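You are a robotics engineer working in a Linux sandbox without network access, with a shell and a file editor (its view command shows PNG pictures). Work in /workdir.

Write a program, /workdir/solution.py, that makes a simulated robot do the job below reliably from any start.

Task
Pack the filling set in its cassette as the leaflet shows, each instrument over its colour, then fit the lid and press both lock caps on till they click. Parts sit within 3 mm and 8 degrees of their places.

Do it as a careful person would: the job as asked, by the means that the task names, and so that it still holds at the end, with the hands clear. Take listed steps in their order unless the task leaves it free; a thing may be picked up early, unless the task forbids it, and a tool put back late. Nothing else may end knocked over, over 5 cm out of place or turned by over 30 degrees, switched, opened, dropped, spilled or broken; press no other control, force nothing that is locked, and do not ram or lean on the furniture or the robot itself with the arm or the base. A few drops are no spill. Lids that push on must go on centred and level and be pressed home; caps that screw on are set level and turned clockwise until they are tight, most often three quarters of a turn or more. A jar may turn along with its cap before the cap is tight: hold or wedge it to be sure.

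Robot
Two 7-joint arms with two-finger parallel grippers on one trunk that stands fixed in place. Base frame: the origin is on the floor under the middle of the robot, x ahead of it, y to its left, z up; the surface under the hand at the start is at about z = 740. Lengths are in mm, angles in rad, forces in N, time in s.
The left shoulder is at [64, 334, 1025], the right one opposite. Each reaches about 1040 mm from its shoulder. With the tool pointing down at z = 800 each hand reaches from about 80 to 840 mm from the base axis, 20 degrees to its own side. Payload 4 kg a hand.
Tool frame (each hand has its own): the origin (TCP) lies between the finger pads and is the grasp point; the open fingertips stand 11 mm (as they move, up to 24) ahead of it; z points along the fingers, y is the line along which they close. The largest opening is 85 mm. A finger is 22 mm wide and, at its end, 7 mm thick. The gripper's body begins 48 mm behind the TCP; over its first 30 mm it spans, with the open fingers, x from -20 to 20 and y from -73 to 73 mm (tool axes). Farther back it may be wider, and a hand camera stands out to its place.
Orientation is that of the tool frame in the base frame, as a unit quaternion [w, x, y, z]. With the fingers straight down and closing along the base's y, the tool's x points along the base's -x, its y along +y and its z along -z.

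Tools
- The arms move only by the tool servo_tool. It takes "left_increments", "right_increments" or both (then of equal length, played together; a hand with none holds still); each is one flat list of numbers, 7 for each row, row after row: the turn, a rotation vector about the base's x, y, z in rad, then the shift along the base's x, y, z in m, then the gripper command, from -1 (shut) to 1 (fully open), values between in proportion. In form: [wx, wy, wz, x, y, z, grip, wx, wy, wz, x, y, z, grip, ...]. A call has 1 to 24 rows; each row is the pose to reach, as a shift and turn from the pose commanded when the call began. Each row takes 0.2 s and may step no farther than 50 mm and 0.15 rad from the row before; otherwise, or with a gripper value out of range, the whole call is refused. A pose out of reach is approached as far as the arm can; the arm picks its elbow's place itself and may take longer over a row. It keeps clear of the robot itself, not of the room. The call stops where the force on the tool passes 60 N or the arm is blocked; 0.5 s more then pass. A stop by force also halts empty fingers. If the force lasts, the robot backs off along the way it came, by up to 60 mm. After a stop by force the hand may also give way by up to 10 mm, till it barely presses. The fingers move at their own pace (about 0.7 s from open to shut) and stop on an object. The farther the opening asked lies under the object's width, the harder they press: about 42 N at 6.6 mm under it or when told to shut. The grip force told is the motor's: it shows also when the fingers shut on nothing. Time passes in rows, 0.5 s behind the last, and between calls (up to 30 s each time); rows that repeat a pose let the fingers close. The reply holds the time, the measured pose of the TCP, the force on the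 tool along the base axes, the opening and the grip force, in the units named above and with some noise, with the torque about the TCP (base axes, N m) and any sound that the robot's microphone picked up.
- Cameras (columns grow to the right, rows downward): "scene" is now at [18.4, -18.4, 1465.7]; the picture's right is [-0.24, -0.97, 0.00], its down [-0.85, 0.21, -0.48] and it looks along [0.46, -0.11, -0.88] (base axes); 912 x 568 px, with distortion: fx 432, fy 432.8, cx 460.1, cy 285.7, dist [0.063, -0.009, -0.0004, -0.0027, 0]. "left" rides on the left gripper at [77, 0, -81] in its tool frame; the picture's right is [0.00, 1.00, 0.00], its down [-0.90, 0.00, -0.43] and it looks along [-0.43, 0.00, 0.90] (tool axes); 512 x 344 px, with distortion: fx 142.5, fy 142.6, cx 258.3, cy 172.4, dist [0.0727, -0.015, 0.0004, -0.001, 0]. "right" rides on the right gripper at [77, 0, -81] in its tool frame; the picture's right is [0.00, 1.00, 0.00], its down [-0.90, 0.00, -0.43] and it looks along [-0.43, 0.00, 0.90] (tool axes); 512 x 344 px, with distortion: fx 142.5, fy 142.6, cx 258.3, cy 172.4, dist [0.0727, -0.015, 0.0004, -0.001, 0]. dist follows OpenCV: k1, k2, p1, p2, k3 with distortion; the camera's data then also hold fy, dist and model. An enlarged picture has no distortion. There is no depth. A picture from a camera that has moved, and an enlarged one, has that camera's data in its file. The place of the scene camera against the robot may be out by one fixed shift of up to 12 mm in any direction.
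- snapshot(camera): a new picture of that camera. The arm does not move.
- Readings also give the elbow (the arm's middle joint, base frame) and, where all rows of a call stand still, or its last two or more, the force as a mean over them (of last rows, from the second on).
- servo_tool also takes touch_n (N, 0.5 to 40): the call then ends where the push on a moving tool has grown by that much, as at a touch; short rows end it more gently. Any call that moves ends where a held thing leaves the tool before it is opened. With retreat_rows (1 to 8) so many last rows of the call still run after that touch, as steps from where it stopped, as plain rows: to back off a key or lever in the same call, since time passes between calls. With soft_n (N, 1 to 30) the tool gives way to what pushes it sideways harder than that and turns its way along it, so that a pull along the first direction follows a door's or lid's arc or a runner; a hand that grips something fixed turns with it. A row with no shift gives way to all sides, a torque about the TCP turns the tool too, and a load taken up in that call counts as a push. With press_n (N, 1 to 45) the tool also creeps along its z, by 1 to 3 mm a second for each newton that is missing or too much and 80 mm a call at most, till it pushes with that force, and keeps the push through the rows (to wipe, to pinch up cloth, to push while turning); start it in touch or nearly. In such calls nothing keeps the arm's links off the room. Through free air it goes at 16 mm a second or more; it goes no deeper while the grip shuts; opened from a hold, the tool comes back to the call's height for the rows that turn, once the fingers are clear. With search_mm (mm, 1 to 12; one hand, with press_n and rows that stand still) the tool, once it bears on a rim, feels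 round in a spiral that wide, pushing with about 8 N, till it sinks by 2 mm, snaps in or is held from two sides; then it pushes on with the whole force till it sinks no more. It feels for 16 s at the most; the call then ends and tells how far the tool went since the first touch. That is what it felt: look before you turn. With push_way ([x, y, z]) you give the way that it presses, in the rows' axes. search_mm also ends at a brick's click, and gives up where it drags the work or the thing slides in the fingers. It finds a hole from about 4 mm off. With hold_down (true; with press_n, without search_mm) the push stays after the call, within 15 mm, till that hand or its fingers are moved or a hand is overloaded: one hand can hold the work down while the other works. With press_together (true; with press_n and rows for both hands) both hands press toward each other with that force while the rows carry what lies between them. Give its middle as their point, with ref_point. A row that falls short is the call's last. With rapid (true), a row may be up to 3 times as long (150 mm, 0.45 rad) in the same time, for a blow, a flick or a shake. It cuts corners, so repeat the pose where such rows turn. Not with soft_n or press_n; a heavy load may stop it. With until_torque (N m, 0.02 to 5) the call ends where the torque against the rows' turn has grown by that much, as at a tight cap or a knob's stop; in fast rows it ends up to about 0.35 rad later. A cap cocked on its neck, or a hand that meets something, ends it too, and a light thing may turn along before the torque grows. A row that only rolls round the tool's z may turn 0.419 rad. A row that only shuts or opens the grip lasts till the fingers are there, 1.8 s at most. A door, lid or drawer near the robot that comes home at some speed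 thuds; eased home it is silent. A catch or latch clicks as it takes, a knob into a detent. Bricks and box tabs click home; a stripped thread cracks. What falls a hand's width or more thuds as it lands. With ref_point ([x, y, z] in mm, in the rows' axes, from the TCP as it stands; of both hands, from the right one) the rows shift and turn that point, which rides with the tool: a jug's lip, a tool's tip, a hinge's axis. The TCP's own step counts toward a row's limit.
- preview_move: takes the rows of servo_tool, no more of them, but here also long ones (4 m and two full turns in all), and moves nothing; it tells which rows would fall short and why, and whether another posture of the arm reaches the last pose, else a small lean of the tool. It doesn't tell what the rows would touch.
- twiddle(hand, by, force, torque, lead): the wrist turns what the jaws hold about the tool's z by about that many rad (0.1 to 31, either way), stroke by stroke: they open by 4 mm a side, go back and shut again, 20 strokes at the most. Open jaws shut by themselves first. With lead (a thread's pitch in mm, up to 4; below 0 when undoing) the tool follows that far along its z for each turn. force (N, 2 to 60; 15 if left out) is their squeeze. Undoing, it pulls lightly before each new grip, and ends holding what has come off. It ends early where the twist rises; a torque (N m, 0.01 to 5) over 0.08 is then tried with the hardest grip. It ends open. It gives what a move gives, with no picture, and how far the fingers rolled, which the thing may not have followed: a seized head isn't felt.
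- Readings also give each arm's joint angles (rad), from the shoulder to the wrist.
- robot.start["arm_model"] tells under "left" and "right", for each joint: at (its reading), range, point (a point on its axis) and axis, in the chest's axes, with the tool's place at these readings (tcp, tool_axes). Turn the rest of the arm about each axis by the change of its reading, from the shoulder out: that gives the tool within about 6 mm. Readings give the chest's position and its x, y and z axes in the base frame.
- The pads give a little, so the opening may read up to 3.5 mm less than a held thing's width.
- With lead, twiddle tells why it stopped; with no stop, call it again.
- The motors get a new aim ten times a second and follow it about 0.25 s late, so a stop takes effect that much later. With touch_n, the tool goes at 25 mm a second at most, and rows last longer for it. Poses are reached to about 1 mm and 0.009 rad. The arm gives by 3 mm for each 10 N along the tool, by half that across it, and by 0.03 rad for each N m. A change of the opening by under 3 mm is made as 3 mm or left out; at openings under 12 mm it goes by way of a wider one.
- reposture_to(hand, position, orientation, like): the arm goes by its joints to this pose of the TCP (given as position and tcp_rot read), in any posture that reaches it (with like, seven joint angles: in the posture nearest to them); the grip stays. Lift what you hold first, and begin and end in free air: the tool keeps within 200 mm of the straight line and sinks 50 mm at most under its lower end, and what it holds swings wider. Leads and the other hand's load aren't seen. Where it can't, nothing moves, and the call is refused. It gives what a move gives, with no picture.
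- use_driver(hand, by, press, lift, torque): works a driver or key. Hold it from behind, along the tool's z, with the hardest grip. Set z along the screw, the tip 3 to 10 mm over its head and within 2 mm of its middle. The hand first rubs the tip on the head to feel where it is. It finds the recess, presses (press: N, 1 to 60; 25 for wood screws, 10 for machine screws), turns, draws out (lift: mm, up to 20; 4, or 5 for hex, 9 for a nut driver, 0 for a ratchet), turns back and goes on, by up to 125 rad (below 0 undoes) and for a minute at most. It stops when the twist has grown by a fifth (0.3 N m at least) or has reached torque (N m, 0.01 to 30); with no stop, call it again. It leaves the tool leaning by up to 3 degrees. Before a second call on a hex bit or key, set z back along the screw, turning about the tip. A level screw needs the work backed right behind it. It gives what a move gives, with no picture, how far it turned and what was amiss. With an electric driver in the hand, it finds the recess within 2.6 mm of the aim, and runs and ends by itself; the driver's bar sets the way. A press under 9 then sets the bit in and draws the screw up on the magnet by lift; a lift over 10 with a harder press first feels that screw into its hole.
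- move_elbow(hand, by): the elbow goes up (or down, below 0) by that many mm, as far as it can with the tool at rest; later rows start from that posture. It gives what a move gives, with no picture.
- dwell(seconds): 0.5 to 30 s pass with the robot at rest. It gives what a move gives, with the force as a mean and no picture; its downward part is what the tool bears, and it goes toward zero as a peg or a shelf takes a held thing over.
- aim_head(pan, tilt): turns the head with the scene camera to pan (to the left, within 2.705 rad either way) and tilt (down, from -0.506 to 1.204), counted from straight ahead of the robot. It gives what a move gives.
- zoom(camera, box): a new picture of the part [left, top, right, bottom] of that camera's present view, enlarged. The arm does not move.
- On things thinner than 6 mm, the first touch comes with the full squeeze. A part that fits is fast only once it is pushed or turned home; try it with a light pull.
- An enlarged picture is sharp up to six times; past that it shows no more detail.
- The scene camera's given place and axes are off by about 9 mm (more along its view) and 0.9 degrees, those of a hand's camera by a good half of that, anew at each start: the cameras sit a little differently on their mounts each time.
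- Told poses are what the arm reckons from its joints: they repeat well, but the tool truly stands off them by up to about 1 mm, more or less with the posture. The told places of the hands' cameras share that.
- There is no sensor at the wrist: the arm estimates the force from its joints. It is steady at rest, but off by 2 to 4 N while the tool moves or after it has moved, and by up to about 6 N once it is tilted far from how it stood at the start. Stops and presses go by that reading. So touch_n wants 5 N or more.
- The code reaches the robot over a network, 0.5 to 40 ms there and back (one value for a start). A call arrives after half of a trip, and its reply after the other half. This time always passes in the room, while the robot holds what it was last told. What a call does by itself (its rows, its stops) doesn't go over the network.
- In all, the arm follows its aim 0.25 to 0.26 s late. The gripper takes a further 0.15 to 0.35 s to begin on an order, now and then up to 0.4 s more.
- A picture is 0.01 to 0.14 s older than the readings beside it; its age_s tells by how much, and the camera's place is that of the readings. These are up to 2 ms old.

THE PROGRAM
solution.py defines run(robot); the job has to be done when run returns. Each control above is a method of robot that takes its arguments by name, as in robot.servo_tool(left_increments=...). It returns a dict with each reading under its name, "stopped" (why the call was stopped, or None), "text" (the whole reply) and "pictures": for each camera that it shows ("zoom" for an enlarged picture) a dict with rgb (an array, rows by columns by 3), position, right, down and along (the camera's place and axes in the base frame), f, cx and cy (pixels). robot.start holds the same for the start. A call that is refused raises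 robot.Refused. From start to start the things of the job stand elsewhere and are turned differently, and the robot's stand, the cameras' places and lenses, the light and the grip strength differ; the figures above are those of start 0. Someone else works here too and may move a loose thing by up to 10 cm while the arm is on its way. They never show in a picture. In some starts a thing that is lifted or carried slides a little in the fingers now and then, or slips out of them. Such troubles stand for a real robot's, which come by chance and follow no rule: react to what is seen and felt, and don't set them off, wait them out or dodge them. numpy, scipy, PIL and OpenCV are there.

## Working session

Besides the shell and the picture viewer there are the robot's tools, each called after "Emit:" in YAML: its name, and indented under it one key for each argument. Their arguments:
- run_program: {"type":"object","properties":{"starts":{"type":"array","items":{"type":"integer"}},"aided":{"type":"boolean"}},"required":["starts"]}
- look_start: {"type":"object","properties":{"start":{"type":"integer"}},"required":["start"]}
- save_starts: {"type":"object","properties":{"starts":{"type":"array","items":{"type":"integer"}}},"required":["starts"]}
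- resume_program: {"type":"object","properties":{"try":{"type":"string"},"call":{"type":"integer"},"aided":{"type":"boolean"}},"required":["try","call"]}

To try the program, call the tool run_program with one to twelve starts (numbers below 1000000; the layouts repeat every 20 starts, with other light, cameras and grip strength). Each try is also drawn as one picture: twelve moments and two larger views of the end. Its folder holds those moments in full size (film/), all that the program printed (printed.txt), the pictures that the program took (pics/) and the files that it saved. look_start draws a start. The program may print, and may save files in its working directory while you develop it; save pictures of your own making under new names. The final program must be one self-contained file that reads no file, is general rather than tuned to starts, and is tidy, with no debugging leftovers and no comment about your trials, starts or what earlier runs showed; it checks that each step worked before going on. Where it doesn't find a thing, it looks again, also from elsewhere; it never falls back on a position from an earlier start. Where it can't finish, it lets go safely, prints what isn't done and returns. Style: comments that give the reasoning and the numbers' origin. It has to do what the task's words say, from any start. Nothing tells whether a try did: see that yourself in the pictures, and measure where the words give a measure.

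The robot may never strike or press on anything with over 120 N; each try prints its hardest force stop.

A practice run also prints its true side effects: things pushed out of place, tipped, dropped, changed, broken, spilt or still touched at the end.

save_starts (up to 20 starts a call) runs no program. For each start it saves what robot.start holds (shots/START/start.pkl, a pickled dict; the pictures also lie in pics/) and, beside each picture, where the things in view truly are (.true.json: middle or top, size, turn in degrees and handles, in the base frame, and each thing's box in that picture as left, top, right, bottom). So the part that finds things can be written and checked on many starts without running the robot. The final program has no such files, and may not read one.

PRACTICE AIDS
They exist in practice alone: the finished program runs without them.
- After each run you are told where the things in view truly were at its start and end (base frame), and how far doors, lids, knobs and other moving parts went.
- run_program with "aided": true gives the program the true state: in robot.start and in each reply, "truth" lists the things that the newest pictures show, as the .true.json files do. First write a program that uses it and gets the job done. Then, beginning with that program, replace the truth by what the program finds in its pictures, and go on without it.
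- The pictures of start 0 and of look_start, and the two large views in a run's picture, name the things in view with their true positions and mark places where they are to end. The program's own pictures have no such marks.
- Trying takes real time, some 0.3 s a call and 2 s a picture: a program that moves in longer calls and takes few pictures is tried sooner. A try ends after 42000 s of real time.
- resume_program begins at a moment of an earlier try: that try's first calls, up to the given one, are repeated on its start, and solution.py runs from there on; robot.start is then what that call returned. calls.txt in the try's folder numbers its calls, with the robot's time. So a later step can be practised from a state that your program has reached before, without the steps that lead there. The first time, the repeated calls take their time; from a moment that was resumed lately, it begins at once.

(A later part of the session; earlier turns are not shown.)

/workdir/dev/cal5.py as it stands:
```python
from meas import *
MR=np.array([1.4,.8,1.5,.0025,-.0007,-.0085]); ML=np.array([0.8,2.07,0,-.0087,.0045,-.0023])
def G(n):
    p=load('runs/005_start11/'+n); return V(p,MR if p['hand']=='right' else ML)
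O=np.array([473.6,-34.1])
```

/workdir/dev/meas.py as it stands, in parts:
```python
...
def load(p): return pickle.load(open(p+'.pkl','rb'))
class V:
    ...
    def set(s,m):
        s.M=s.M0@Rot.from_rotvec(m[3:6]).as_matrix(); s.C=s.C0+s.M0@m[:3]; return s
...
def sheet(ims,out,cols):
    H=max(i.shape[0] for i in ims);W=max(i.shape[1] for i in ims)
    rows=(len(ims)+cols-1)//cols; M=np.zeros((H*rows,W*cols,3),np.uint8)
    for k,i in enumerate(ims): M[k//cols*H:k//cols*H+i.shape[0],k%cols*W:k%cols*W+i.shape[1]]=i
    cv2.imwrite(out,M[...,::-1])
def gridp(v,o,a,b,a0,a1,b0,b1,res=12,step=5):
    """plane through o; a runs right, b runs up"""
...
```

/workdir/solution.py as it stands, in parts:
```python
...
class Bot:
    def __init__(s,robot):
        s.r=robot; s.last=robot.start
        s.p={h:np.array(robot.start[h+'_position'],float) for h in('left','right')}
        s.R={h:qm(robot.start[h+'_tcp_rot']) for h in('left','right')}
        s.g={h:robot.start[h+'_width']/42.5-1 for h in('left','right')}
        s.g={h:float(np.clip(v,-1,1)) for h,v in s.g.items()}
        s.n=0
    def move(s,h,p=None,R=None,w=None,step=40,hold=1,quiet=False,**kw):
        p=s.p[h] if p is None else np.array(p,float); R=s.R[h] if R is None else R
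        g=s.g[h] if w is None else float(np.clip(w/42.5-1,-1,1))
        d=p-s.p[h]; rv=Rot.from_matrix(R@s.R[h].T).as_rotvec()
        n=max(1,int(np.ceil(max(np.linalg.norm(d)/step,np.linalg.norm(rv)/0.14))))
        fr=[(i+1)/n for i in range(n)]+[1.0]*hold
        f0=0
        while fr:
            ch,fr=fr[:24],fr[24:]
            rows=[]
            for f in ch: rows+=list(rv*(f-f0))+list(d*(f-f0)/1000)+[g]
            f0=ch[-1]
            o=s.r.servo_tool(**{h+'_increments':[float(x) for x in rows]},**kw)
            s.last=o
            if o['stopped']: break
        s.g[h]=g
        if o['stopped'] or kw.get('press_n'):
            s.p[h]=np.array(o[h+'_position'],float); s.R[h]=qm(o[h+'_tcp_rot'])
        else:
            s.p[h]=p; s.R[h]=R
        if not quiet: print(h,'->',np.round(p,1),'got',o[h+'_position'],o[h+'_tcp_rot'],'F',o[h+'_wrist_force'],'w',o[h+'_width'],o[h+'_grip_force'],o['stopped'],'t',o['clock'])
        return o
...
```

View /workdir/pics/m1.png

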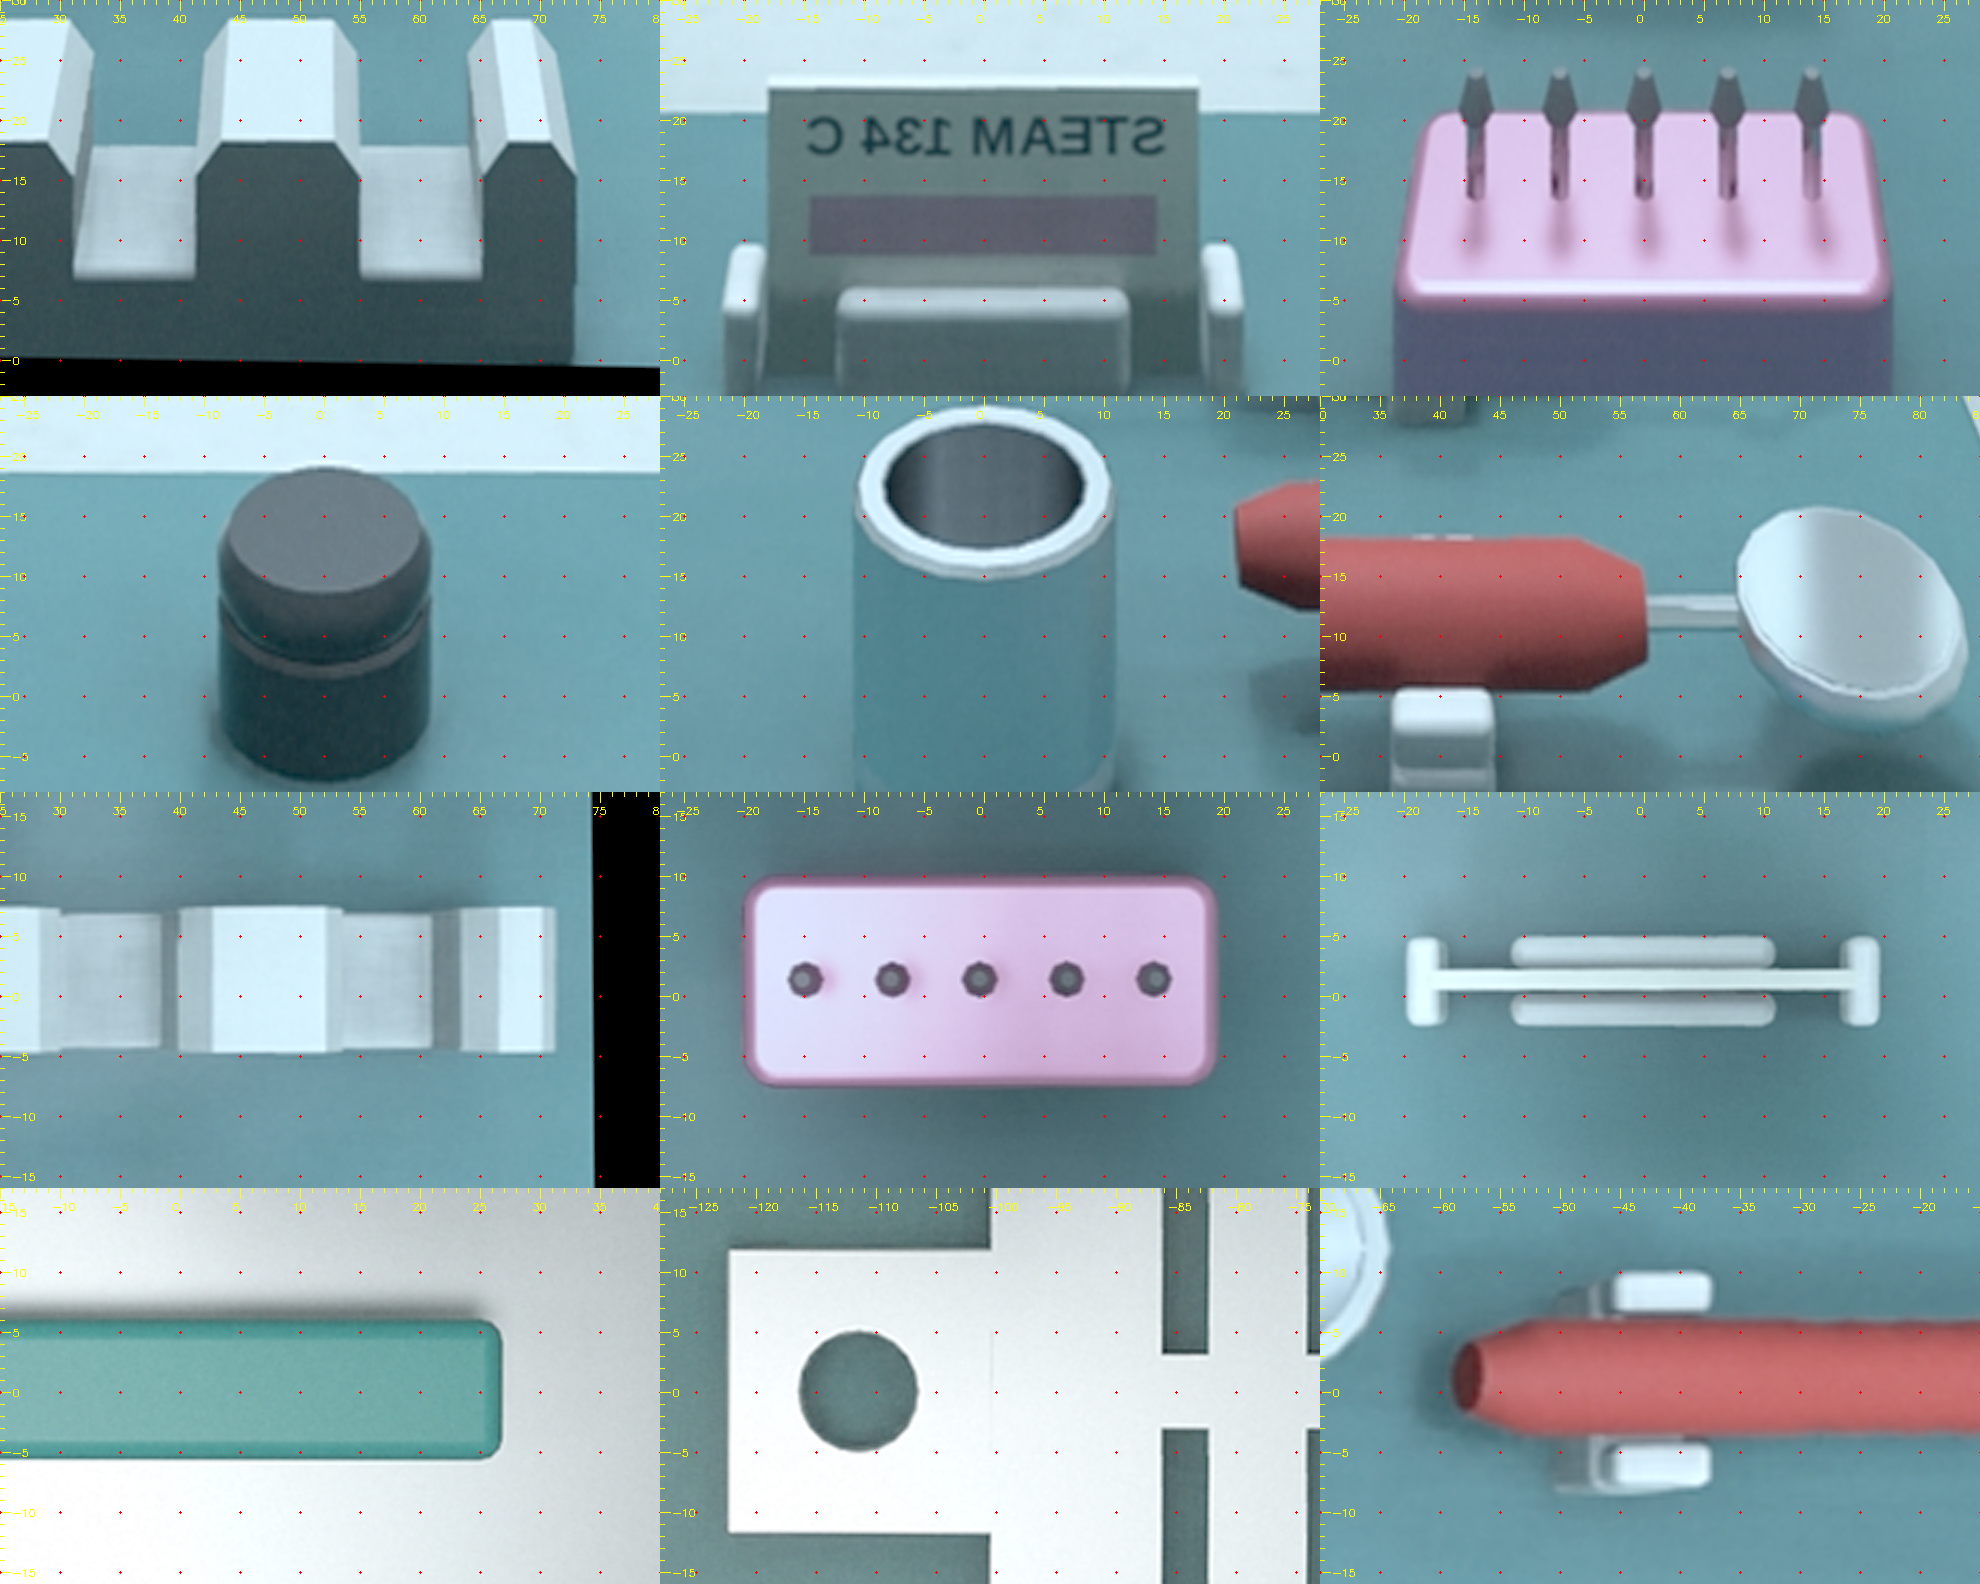

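```bash
cd /workdir; cat > t6.py <<'E'
import sys; sys.path.insert(0,'dev')
from cal5 import *
X,Y,Z=np.eye(3)
a=np.radians(25.5); M=np.array([[0,1,0],[-np.cos(a),0,-np.sin(a)],[-np.sin(a),0,np.cos(a)]]).T
def F(run,n):
    p=load(f'runs/{run}_start11/'+n); v=V(p); v.C0=np.array([77,0,-81.]); v.M0=M; print(n,p['width']); return v.set(MR)
ims=[gridp(F('004','fing0'),[11,0,0],Y,Z,-30,30,-25,30,res=10),gridp(F('004','fing0'),[7.5,0,0],Y,Z,-30,30,-25,30,res=10),
gridp(F('004','fing20'),[11,0,0],Y,Z,-30,30,-25,30,res=10),gridp(F('004','fing85'),[11,0,0],Y,Z,0,60,-35,20,res=10),gridp(F('004','fing85'),[11,0,0],Y,Z,-60,0,-35,20,res=10),
gridp(F('004','fing40'),[0,20,0],X,Z,-30,30,-25,30,res=10)]
sheet(ims,'pics/m1.png',3)
o=[*O,0]
ims=[gridp(G('pinL_a'),o+Y*111+Z*750,X,Z,-20,20,15,50),gridp(G('pinR_t'),o+Z*792,X,Y,-20,20,-130,-95),gridp(G('pinL_t'),o+Z*792,X,Y,-20,20,95,130),gridp(G('pinL_t'),o+Z*780,X,Y,-20,20,95,130),
gridp(G('hold_t'),o+Z*757,-Y,X,-85,-30,60,98,res=9),gridp(G('slot_t'),o+Z*758,-Y,X,-22,33,60,98,res=9),gridp(G('ring_t'),o+Z*757,-Y,X,37,92,60,98,res=9),gridp(G('chanB_t'),o+Z*757,-Y,X,-65,-20,35,73,res=9),
gridp(G('hold_a'),o+Z*757,-Y,X,-85,-30,60,98,res=9),gridp(G('slot_a'),o+Z*758,-Y,X,-22,33,60,98,res=9),gridp(G('ring_a'),o+Z*757,-Y,X,37,92,60,98,res=9),gridp(G('chanA_t'),o+Z*757,-Y,X,-65,-20,-100,-62,res=9)]
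sheet(ims,'pics/m2.png',4)
E
python3 t6.py
```

```text
fing0 0.0
fing0 0.0
fing20 20.0
fing85 85.3
fing85 85.3
fing40 40.0
```

View /workdir/pics/m1.png

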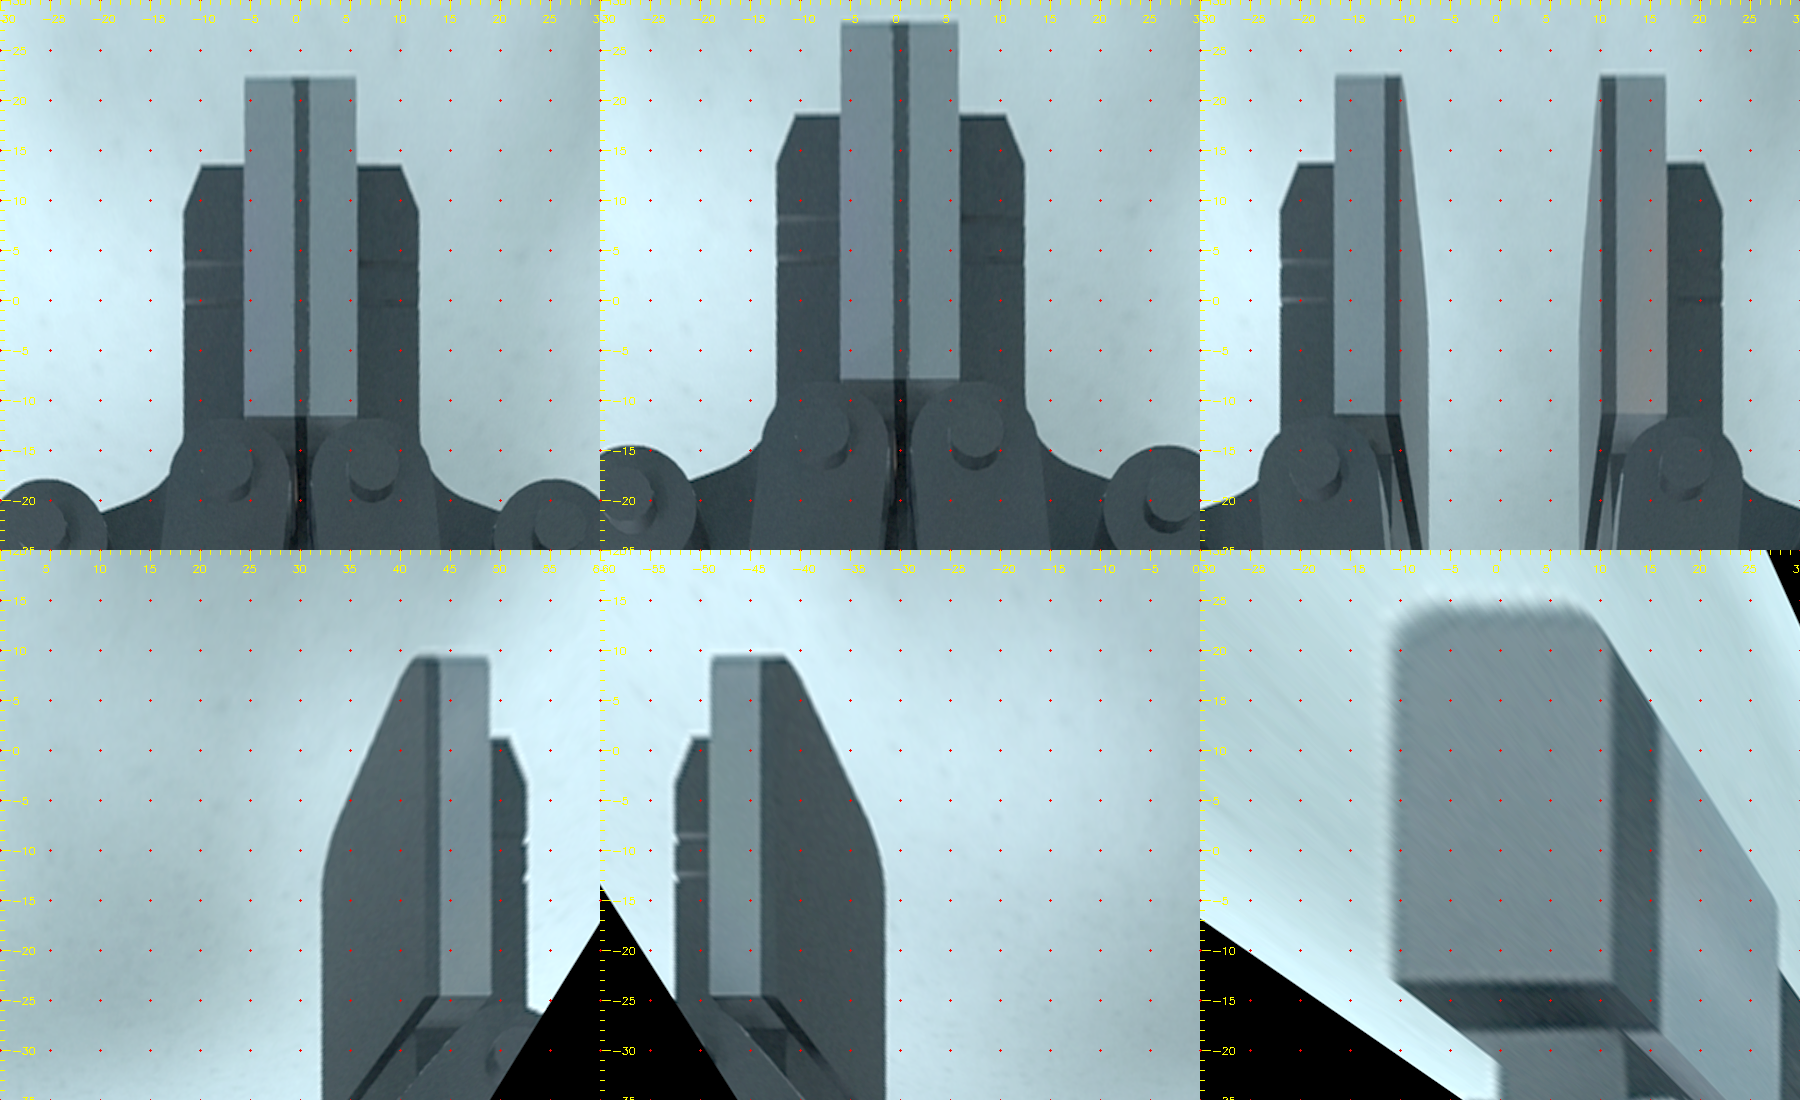

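View /workdir/pics/m2.png

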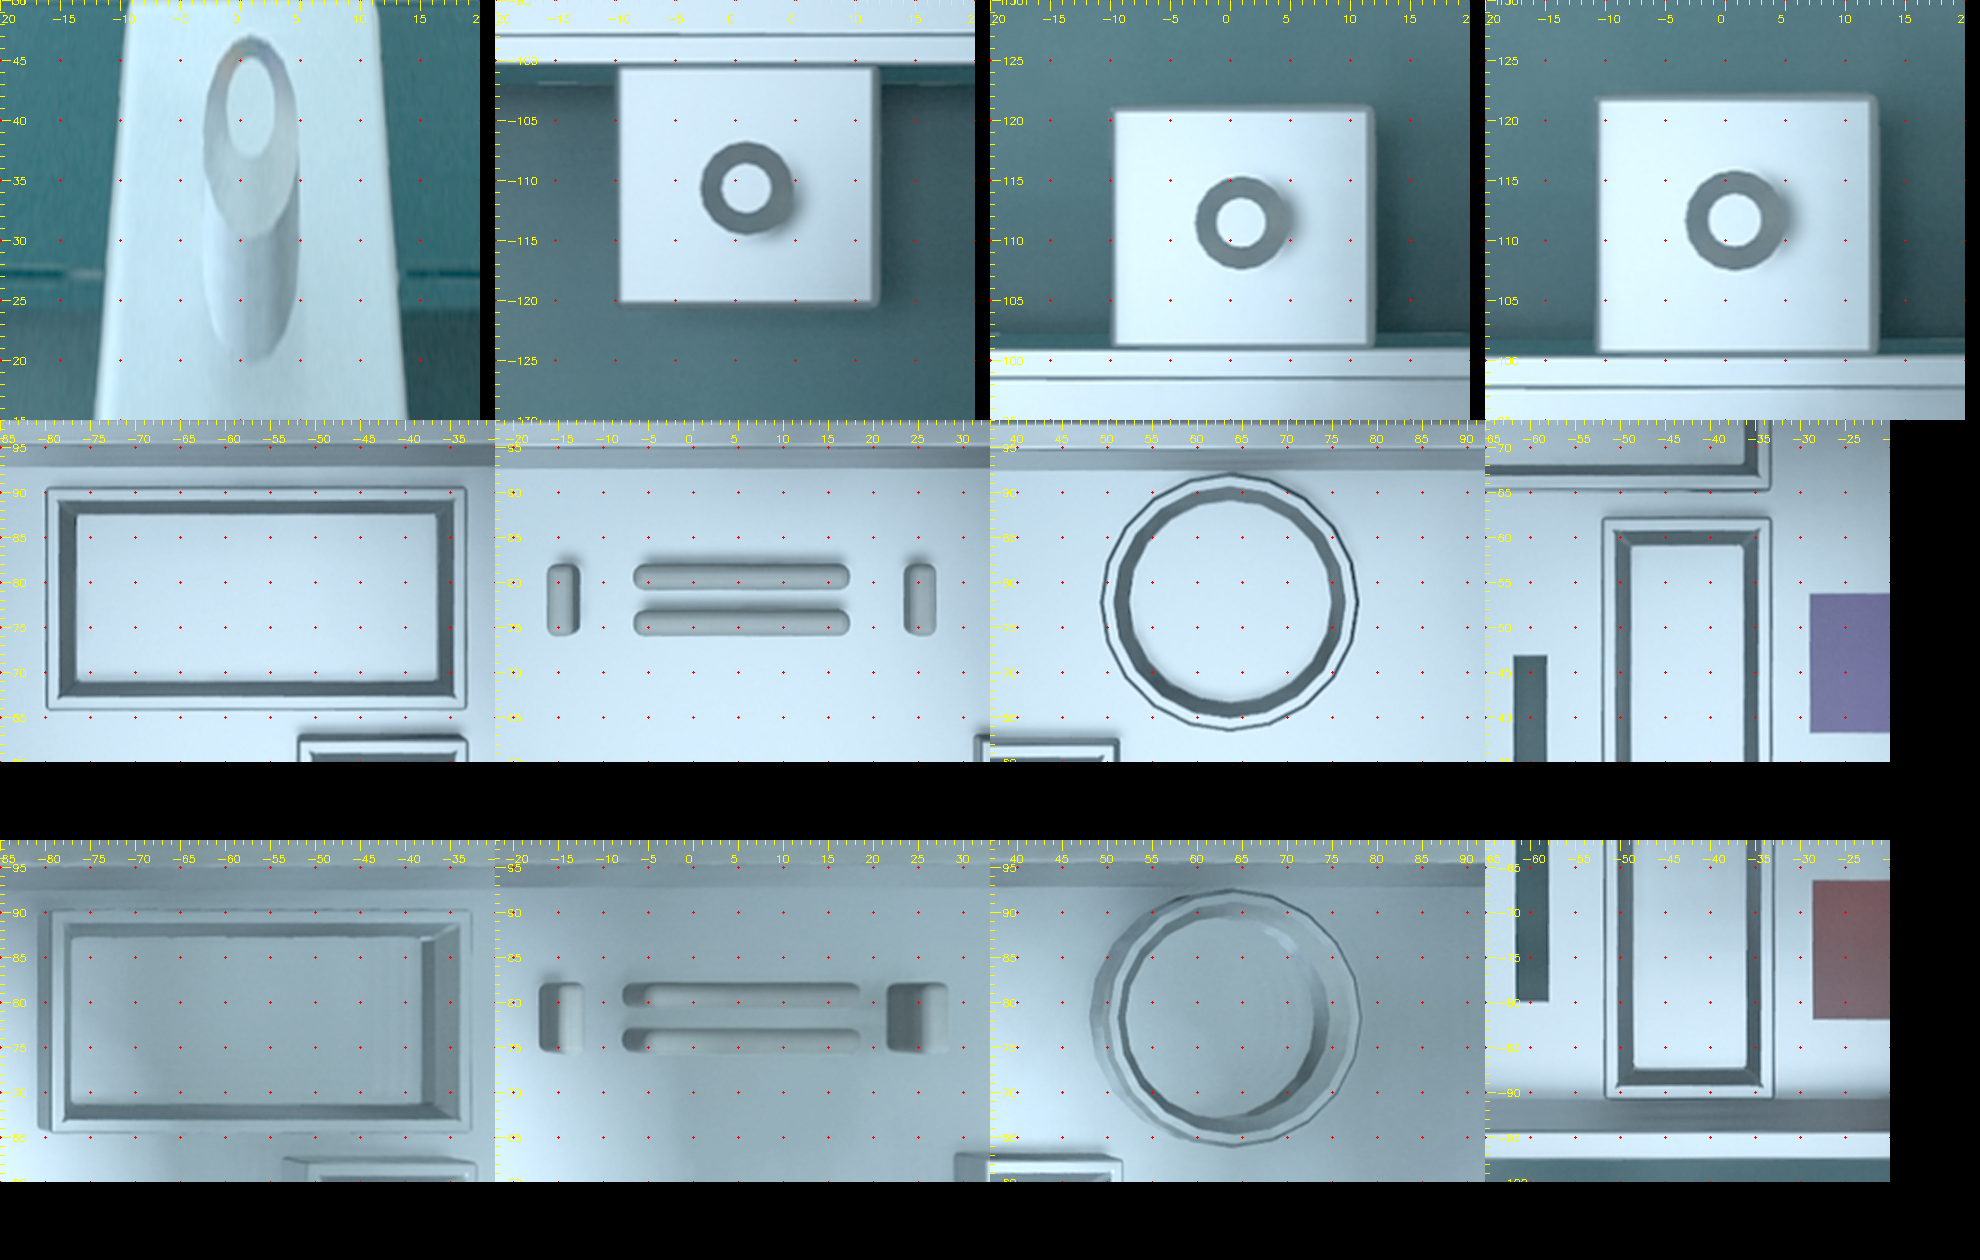

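```bash
cd /workdir; cat > dev/aided.py <<'E'
import numpy as np, cv2, pickle
from scipy.spatial.transform import Rotation
X,Y,Z=np.eye(3)
def turn(axis,deg): 
    T=np.eye(4); T[:3,:3]=Rotation.from_rotvec(np.radians(deg)*np.asarray(axis,float)).as_matrix(); return T
def shift(*v):
    T=np.eye(4); T[:3,3]=np.ravel(v); return T
DOWN=turn(Y,180)
def wrap(a): return (a+180)%360-180
def tip(w): return np.sqrt(57.5**2-(w/2-5.6)**2)-33
def twist(T):
    q=Rotation.from_matrix((T@DOWN.T)[:3,:3]).as_quat(); return np.degrees(2*np.arctan2(q[2],q[3]))
class Arm:
    def __init__(s,robot,side):
        s.r=robot; s.side=side; s.read(robot.start); s.want=85
        m=robot.start['arm_model'][side]
        s.sh=np.array(robot.start['chest position'])+[*m['point'][0][:2],0]
        s.sign=-np.sign(m['axis'][6][2])*-1
    def read(s,o):
        s.o=o; q=o[s.side+'_tcp_rot']; s.T=np.eye(4); s.T[:3,:3]=Rotation.from_quat([*q[1:],q[0]]).as_matrix(); s.T[:3,3]=o[s.side+'_position']
        s.w=o[s.side+'_width']; s.F=np.array(o[s.side+'_wrist_force']); s.j=o[s.side+'_joint angles']
    def az(s,T):
        w=T[:3,3]-309.5*T[:3,2]-s.sh; return np.degrees(np.arctan2(w[1],w[0]))
    def swivel(s):
        w=s.T[:3,3]-309.5*s.T[:3,2]-s.sh; w/=np.linalg.norm(w); e=np.array(s.o[s.side+'_elbow'])-s.sh
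        l=np.cross(Z,w); l/=np.linalg.norm(l); return np.degrees(np.arctan2(e@l,e@np.cross(w,l)))
    def play(s,Ts,w=None,**kw):
        if w is not None: s.want=w
        rows=[]
        for T in Ts: rows+=[*Rotation.from_matrix(T[:3,:3]@s.T[:3,:3].T).as_rotvec(),*((T[:3,3]-s.T[:3,3])/1000),np.clip(s.want/42.5-1,-1,1)]
        o=s.r.servo_tool(**{s.side+'_increments':[float(x) for x in rows]},**kw); s.read(o)
        extra=[l for l in o['text'].split('\n') if not l.startswith(('left','right','chest','head','clock'))]
        print(f"  {s.side} t{o['clock']} to {np.round(Ts[-1][:3,3],1)} err {np.round(s.T[:3,3]-Ts[-1][:3,3],1)} F {s.F} w {s.w} gf {o[s.side+'_grip_force']} sw {s.swivel():.0f} j7 {s.j[6]}",extra or '')
        return o
    def go(s,T,w=None,step=45,**kw):
        a0=twist(s.T); guess=s.az(s.T)+180+s.sign*np.degrees(s.j[6]); a0=guess+wrap(a0-guess)
        mid=s.az(T)+180; a1=mid+wrap(twist(T)-mid)
        L0=(turn(Z,-a0)@s.T)[:3,:3]; L1=(turn(Z,-a1)@T)[:3,:3]; rv=Rotation.from_matrix(L1@L0.T).as_rotvec()
        d=T[:3,3]-s.T[:3,3]; n=int(np.ceil(max(1,np.linalg.norm(d)/step,(np.radians(abs(a1-a0))+np.linalg.norm(rv))/0.135)))
        Ts=[]; p0=s.T[:3,3].copy()
        for f in np.arange(1,n+1)/n:
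            M=np.eye(4); M[:3,:3]=turn(Z,a0+f*(a1-a0))[:3,:3]@Rotation.from_rotvec(rv*f).as_matrix()@L0; M[:3,3]=p0+f*d; Ts.append(M)
        for i in range(0,n,21):
            o=s.play(Ts[i:i+21],w,**kw)
            if o['stopped']: break
        return o
    def settle(s,T):
        for _ in range(3):
            if np.linalg.norm((s.T-T)[:3,3])<0.35: break
            s.go(T)
    def grip(s,w): return s.play([s.T],w)
def find(o,name):
    return [t for t in o['truth'] if name in t['name']]
def run(robot):
    A={h:Arm(robot,h) for h in('left','right')}
    def truth(cam='scene'): return robot.snapshot(camera=cam)
    C=np.array(find(robot.start,'cassette')[0]['centre'])*[1,1,0]+[0,0,750]
    park={'left':shift(330,330,1000)@turn(Z,90)@DOWN,'right':shift(330,-330,1000)@turn(Z,270)@DOWN}
    for h,a in A.items():
        a.go(shift(a.T[0,3],a.T[1,3],1030)@turn(Z,90 if a.sign*a.j[6]<0 else 270)@DOWN); a.go(park[h])
        a.read(robot.move_elbow(hand=h,by=200)); print('elbow',a.swivel(),a.j,a.o['text'].split('\n')[0])
    def pose(t,z0): return shift(t['centre'][0],t['centre'][1],t['foot_top_z'][0]+z0)@turn(Z,t['yaw'])
    def job(h,name,sel,dyaw,z0,w,tipz,lean,seat,yaws,press=0,short=0,margin=5,rel=4):
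        a=A[h]; print('==',name)
        def get(o):
            L=[t for t in find(o,name) if t['foot_top_z'][0]<751 or 'handled' in name and abs(t['centre'][1]-C[1])>100]
            return sorted(L,key=sel)[0] if L else None
        t=get(truth()) or get(robot.start)
        if t is None: print('missing'); return
        for k in range(3):
            P=pose(t,z0)@turn(Z,dyaw)
            if 'cap' in name or 'pot' in name: P=shift(P[:3,3])
            if (seat[:3,0]@P[:3,0])<-0.1: P=P@turn(Z,180)
            G=None
            for yw in yaws:
                g=turn(X,0)@lean@turn(Z,yw)@DOWN@shift(0,0,-tip(w)-tipz)
                if all(abs(wrap(twist(M@g)-a.az(M@g)-180))<155 for M in(P,seat)): G=g; break
            if G is None: P=P@turn(Z,180); G=g
            hov=shift(0,0,830-(P@G)[2,3])@P@G
            a.go(shift(0,0,max(0,850-a.T[2,3]))@a.T); a.go(shift(0,0,25)@hov,w+2*margin); a.go(hov)
            t2=get(truth(h))
            if t2 is None or np.linalg.norm(np.subtract(t2['centre'],t['centre']))<1.5: break
            print('MOVED',t,t2); t=t2
        a.go(shift(0,0,12)@P@G); a.settle(shift(0,0,12)@P@G); a.go(P@G,touch_n=8); a.grip(0); w0=a.w
        a.go(shift(0,0,45)@P@G,step=20)
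        a.go(shift(0,0,45)@seat@G)
        o=truth(h); exp=a.T@np.linalg.inv(G); print('HELD',w0,a.w,np.round(exp[:3,3],1),round(twist(exp@DOWN),1),[(t['centre'],t['yaw'],t['tilt']) for t in find(o,name)])
        a.go(shift(0,0,14)@seat@G,step=20); a.settle(shift(0,0,14)@seat@G)
        a.go(shift(0,0,short-1)@seat@G,step=3,touch_n=6)
        print('DOWN',np.round((a.T@np.linalg.inv(G)-seat)[:3,3],1))
        if press:
            a.play([a.T]*15,press_n=press); print('PRESSED',np.round((a.T@np.linalg.inv(G)-seat)[:3,3],1))
            a.go(a.T@shift(0,0,-press*.3))
        a.grip(w+rel); a.go(a.T@shift(0,0,-50),step=20)
        o=truth(h); print('RESULT',name,[(np.subtract(t['centre'],C).tolist(),t['yaw'],t['tilt'],t['foot_top_z']) for t in find(o,name)])
    S=lambda x,y,z,yaw=0: shift(C+[x,y,z])@turn(Z,yaw)
    I=np.eye(4)
    job('right','rack',lambda t:-t['centre'][0],90,0,12,9,I,S(-15,-42,2.5),[180,0])
    job('right','rack',lambda t:-t['centre'][0],90,0,12,9,I,S(-15,42,2.5),[180,0])
    for i,n in enumerate(['red','orange','yellow','green','blue','purple']):
        single=n in('red','orange','yellow')
        import types
        off={'red':-13.5,'orange':-13,'yellow':-12.5}.get(n,0)
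        job('right',n+' handled',lambda t:0,90,4.5,9,-3,turn(Y,20) if n=='red' else I,S(-75+24*i,off,15),[270,90])
    job('right','card',lambda t:0,90,0,2,18,I,S(77,-5.5,2.5),[270,90],short=3,margin=6,rel=3.5)
    job('right','pot',lambda t:0,0,0,22,9,I,S(77,-64,2.5),[180])
    A['right'].go(park['right'])
    job('left','bur holder',lambda t:0,90,0,40,7,I,S(77,56,2.5),[180,0],margin=3)
    job('left','lid',lambda t:0,0,0,12,6,I,S(0,0,30,90),[180,0])
    job('left','cap',lambda t:t['centre'][1],0,0,18,4,I,S(0,-111,31.5),[90],press=40)
    job('left','cap',lambda t:t['centre'][1],0,0,18,4,I,S(0,111,31.5),[90],press=40)
    A['left'].go(park['left'])
    truth()
E
sed -i "s/        if t is None: print('missing'); return/        if t is None: print('missing'); return\n        if t['tilt']>10: print('tilted'); return/" dev/aided.py
cp dev/aided.py solution.py
```

```text
(no output)
```

Emit:
run_program:
  starts: [11]
  aided: true

```text
start 11: the program ran to its end; ended at 302 s after 311 calls; force stops 0; side effects: none; picture: runs/006_start11/film.png
truly, at the start (base frame, mm): small bur holder middle [341.0, -100.0, 762.0], turned -90.0 degrees; small steel pot middle [370.0, -198.0, 762.0], turned 0.0 degrees; indicator card middle [291.0, -100.0, 762.0], turned -90.0 degrees; notched rack middle [338.0, 20.0, 759.0], turned 0.0 degrees; notched rack middle [288.0, 20.0, 759.0], turned 0.0 degrees; red handled mirror middle [361.0, -291.0, 763.0], turned -90.0 degrees; orange handled probe middle [451.0, -290.0, 763.0], turned -90.0 degrees; yellow handled probe middle [540.0, -289.0, 763.0], turned -90.0 degrees; green handled excavator middle [316.0, -277.0, 763.0], turned -90.0 degrees; blue handled plugger middle [496.0, -277.0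, 763.0], turned -90.0 degrees; purple handled burnisher middle [406.0, -277.0, 763.0], turned -90.0 degrees; slotted steel lid middle [449.0, 203.0, 760.0], turned 0.0 degrees; lock cap middle [288.0, 235.0, 757.0], turned -90.0 degrees; lock cap middle [288.0, 165.0, 757.0], turned -90.0 degrees; leaflet middle [692.0, -43.0, 873.0], turned -89.0 degrees; filling set cassette middle [474.0, -35.0, 771.0], turned -90.0 degrees
truly, at the end (base frame, mm): small bur holder middle [552.0, 20.0, 765.0], turned -90.0 degrees; small steel pot middle [552.0, -100.0, 765.0], turned 0.0 degrees; indicator card middle [552.0, -42.0, 765.0], turned -90.0 degrees; notched rack middle [460.0, -78.0, 762.0], turned -90.0 degrees; notched rack middle [460.0, 6.0, 762.0], turned -90.0 degrees; red handled mirror middle [400.0, -49.0, 766.0], turned -90.0 degrees; orange handled probe middle [424.0, -48.0, 766.0], turned -90.0 degrees; yellow handled probe middle [447.0, -48.0, 766.0], turned -90.0 degrees; green handled excavator middle [472.0, -35.0, 766.0], turned -90.0 degrees; blue handled plugger middle [496.0, -36.0, 766.0], turned -90.0 degrees; purple handled burnisher middle [520.0, -36.0, 766.0], turned -90.0 degrees; slotted steel lid middle [475.0, -36.0, 790.0], turned 90.0 degrees; lock cap middle [475.0, 75.0, 792.0], turned -83.0 degrees; lock cap middle [475.0, -146.0, 790.0], turned -90.0 degrees; work board middle [416.0, -35.0, 751.0], turned -90.0 degrees; filling set cassette middle [475.0, -36.0, 771.0], turned -90.0 degrees
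] F [ 0.9 -1.  -1. ] w 22.1 gf 0.0 sw 5 j7 0.686 
RESULT cap [([-186.0, 270.0, 7.0], -90.0, 0, [750.0, 765.0]), ([1.0, -111.0, 40.0], -90.0, 0, [783.0, 798.0])]
== cap
  left t278.0 to [ 474.1 -145.8  850. ] err [ 0.  -0.2 -0.4] F [-0.2 -1.4 -1. ] w 22.1 gf 0.1 sw 5 j7 0.686 
  left t280.7 to [288. 235. 855.] err [-0.8  0.6 -0.1] F [ 0.2 -1.2  1. ] w 28.1 gf 0.0 sw 2 j7 1.14 
  left t281.4 to [288. 235. 830.] err [ 0.8 -1.  -0.4] F [ 0.3  0.1 -1. ] w 28.1 gf 0.0 sw 3 j7 1.122 
  left t282.2 to [288.  235.  790.4] err [-0.1 -0.2  0.1] F [ 1.6 -1.6  0.3] w 28.1 gf 0.1 sw 2 j7 1.087 
  left t283.2 to [288.  235.  778.4] err [0.3 0.9 0. ] F [ 2.5 -2.8  0.6] w 28.1 gf 0.0 sw 2 j7 1.084 
  left t284.3 to [288.3 235.9 778.4] err [0. 0. 0.] F [ 2.5 -2.9  0.5] w 17.9 gf 31.8 sw 2 j7 1.084 
  left t285.4 to [288.  235.  823.4] err [-0.4  0.4 -0.2] F [ 1.1 -0.2 -0.4] w 17.9 gf 32.1 sw 3 j7 1.107 
  left t287.1 to [474.   76.  854.9] err [ 0.2 -0.6 -0.7] F [ 0.1 -0.4  0.5] w 17.9 gf 32.2 sw 3 j7 0.981 
HELD 17.9 17.9 [474.2  75.5 825.8] 0.0 [([474.0, 75.0, 833.0], -90.0, 0), ([475.0, -146.0, 790.0], -90.0, 0)]
  left t288.1 to [474.   76.  823.9] err [-0.1 -0.1  0.9] F [ 1.9 -1.7 -1.1] w 17.9 gf 31.6 sw 3 j7 0.976 
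  left t288.8 to [474.   76.  823.9] err [-0.5  0.   0. ] F [ 1.9 -2.  -1.2] w 17.9 gf 31.8 sw 3 j7 0.976 
  left t289.5 to [474.   76.  823.9] err [ 0.9  0.1 -0.2] F [ 2.1 -2.1 -1.4] w 17.9 gf 31.5 sw 3 j7 0.976 
  left t290.2 to [474.   76.  823.9] err [-0.7 -0.1 -0.2] F [ 2.  -2.  -1.3] w 17.9 gf 32.2 sw 3 j7 0.974 
  left t291.9 to [474.   76.  808.9] err [0.4 0.4 4.1] F [ 2.1 -1.4 -0.6] w 17.9 gf 31.8 sw 4 j7 0.988 ["stopped in row 5 (left hand): the force on the tool changed by as much as was asked; the commanded pose now lies on the row's line, as far along as the tool got"]
DOWN [0.2 0.2 3.1]
  left t295.4 to [474.4  76.4 813. ] err [ 0.4 -1.9 -6.3] F [-8.1  5.1 39.3] w 17.9 gf 31.7 sw 4 j7 0.979 
PRESSED [ 0.8 -1.7 -3.2]
  left t296.1 to [474.8  74.6 818.7] err [ -0.   -0.1 -11.9] F [-0.7 -0.3 17.7] w 17.9 gf 31.8 sw 4 j7 0.979 
  left t298.1 to [474.8  74.5 806.8] err [-0.2  0.   0.1] F [ 2.4 -1.2 -0.5] w 22.1 gf 0.1 sw 4 j7 0.979 
  left t299.2 to [474.6  74.9 856.9] err [-0.5  2.2 -9.5] F [ 1.3 -2.   0.6] w 22.1 gf 0.1 sw 4 j7 0.981 
RESULT cap [([1.0, 110.0, 42.0], -83.0, 0, [785.0, 800.0]), ([1.0, -111.0, 40.0], -90.0, 0, [783.0, 798.0])]
  left t301.5 to [ 330.  330. 1000.] err [-0.6 -0.7  0.2] F [-1.1 -0.1  0.3] w 22.1 gf 0.1 sw 1 j7 1.583
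```

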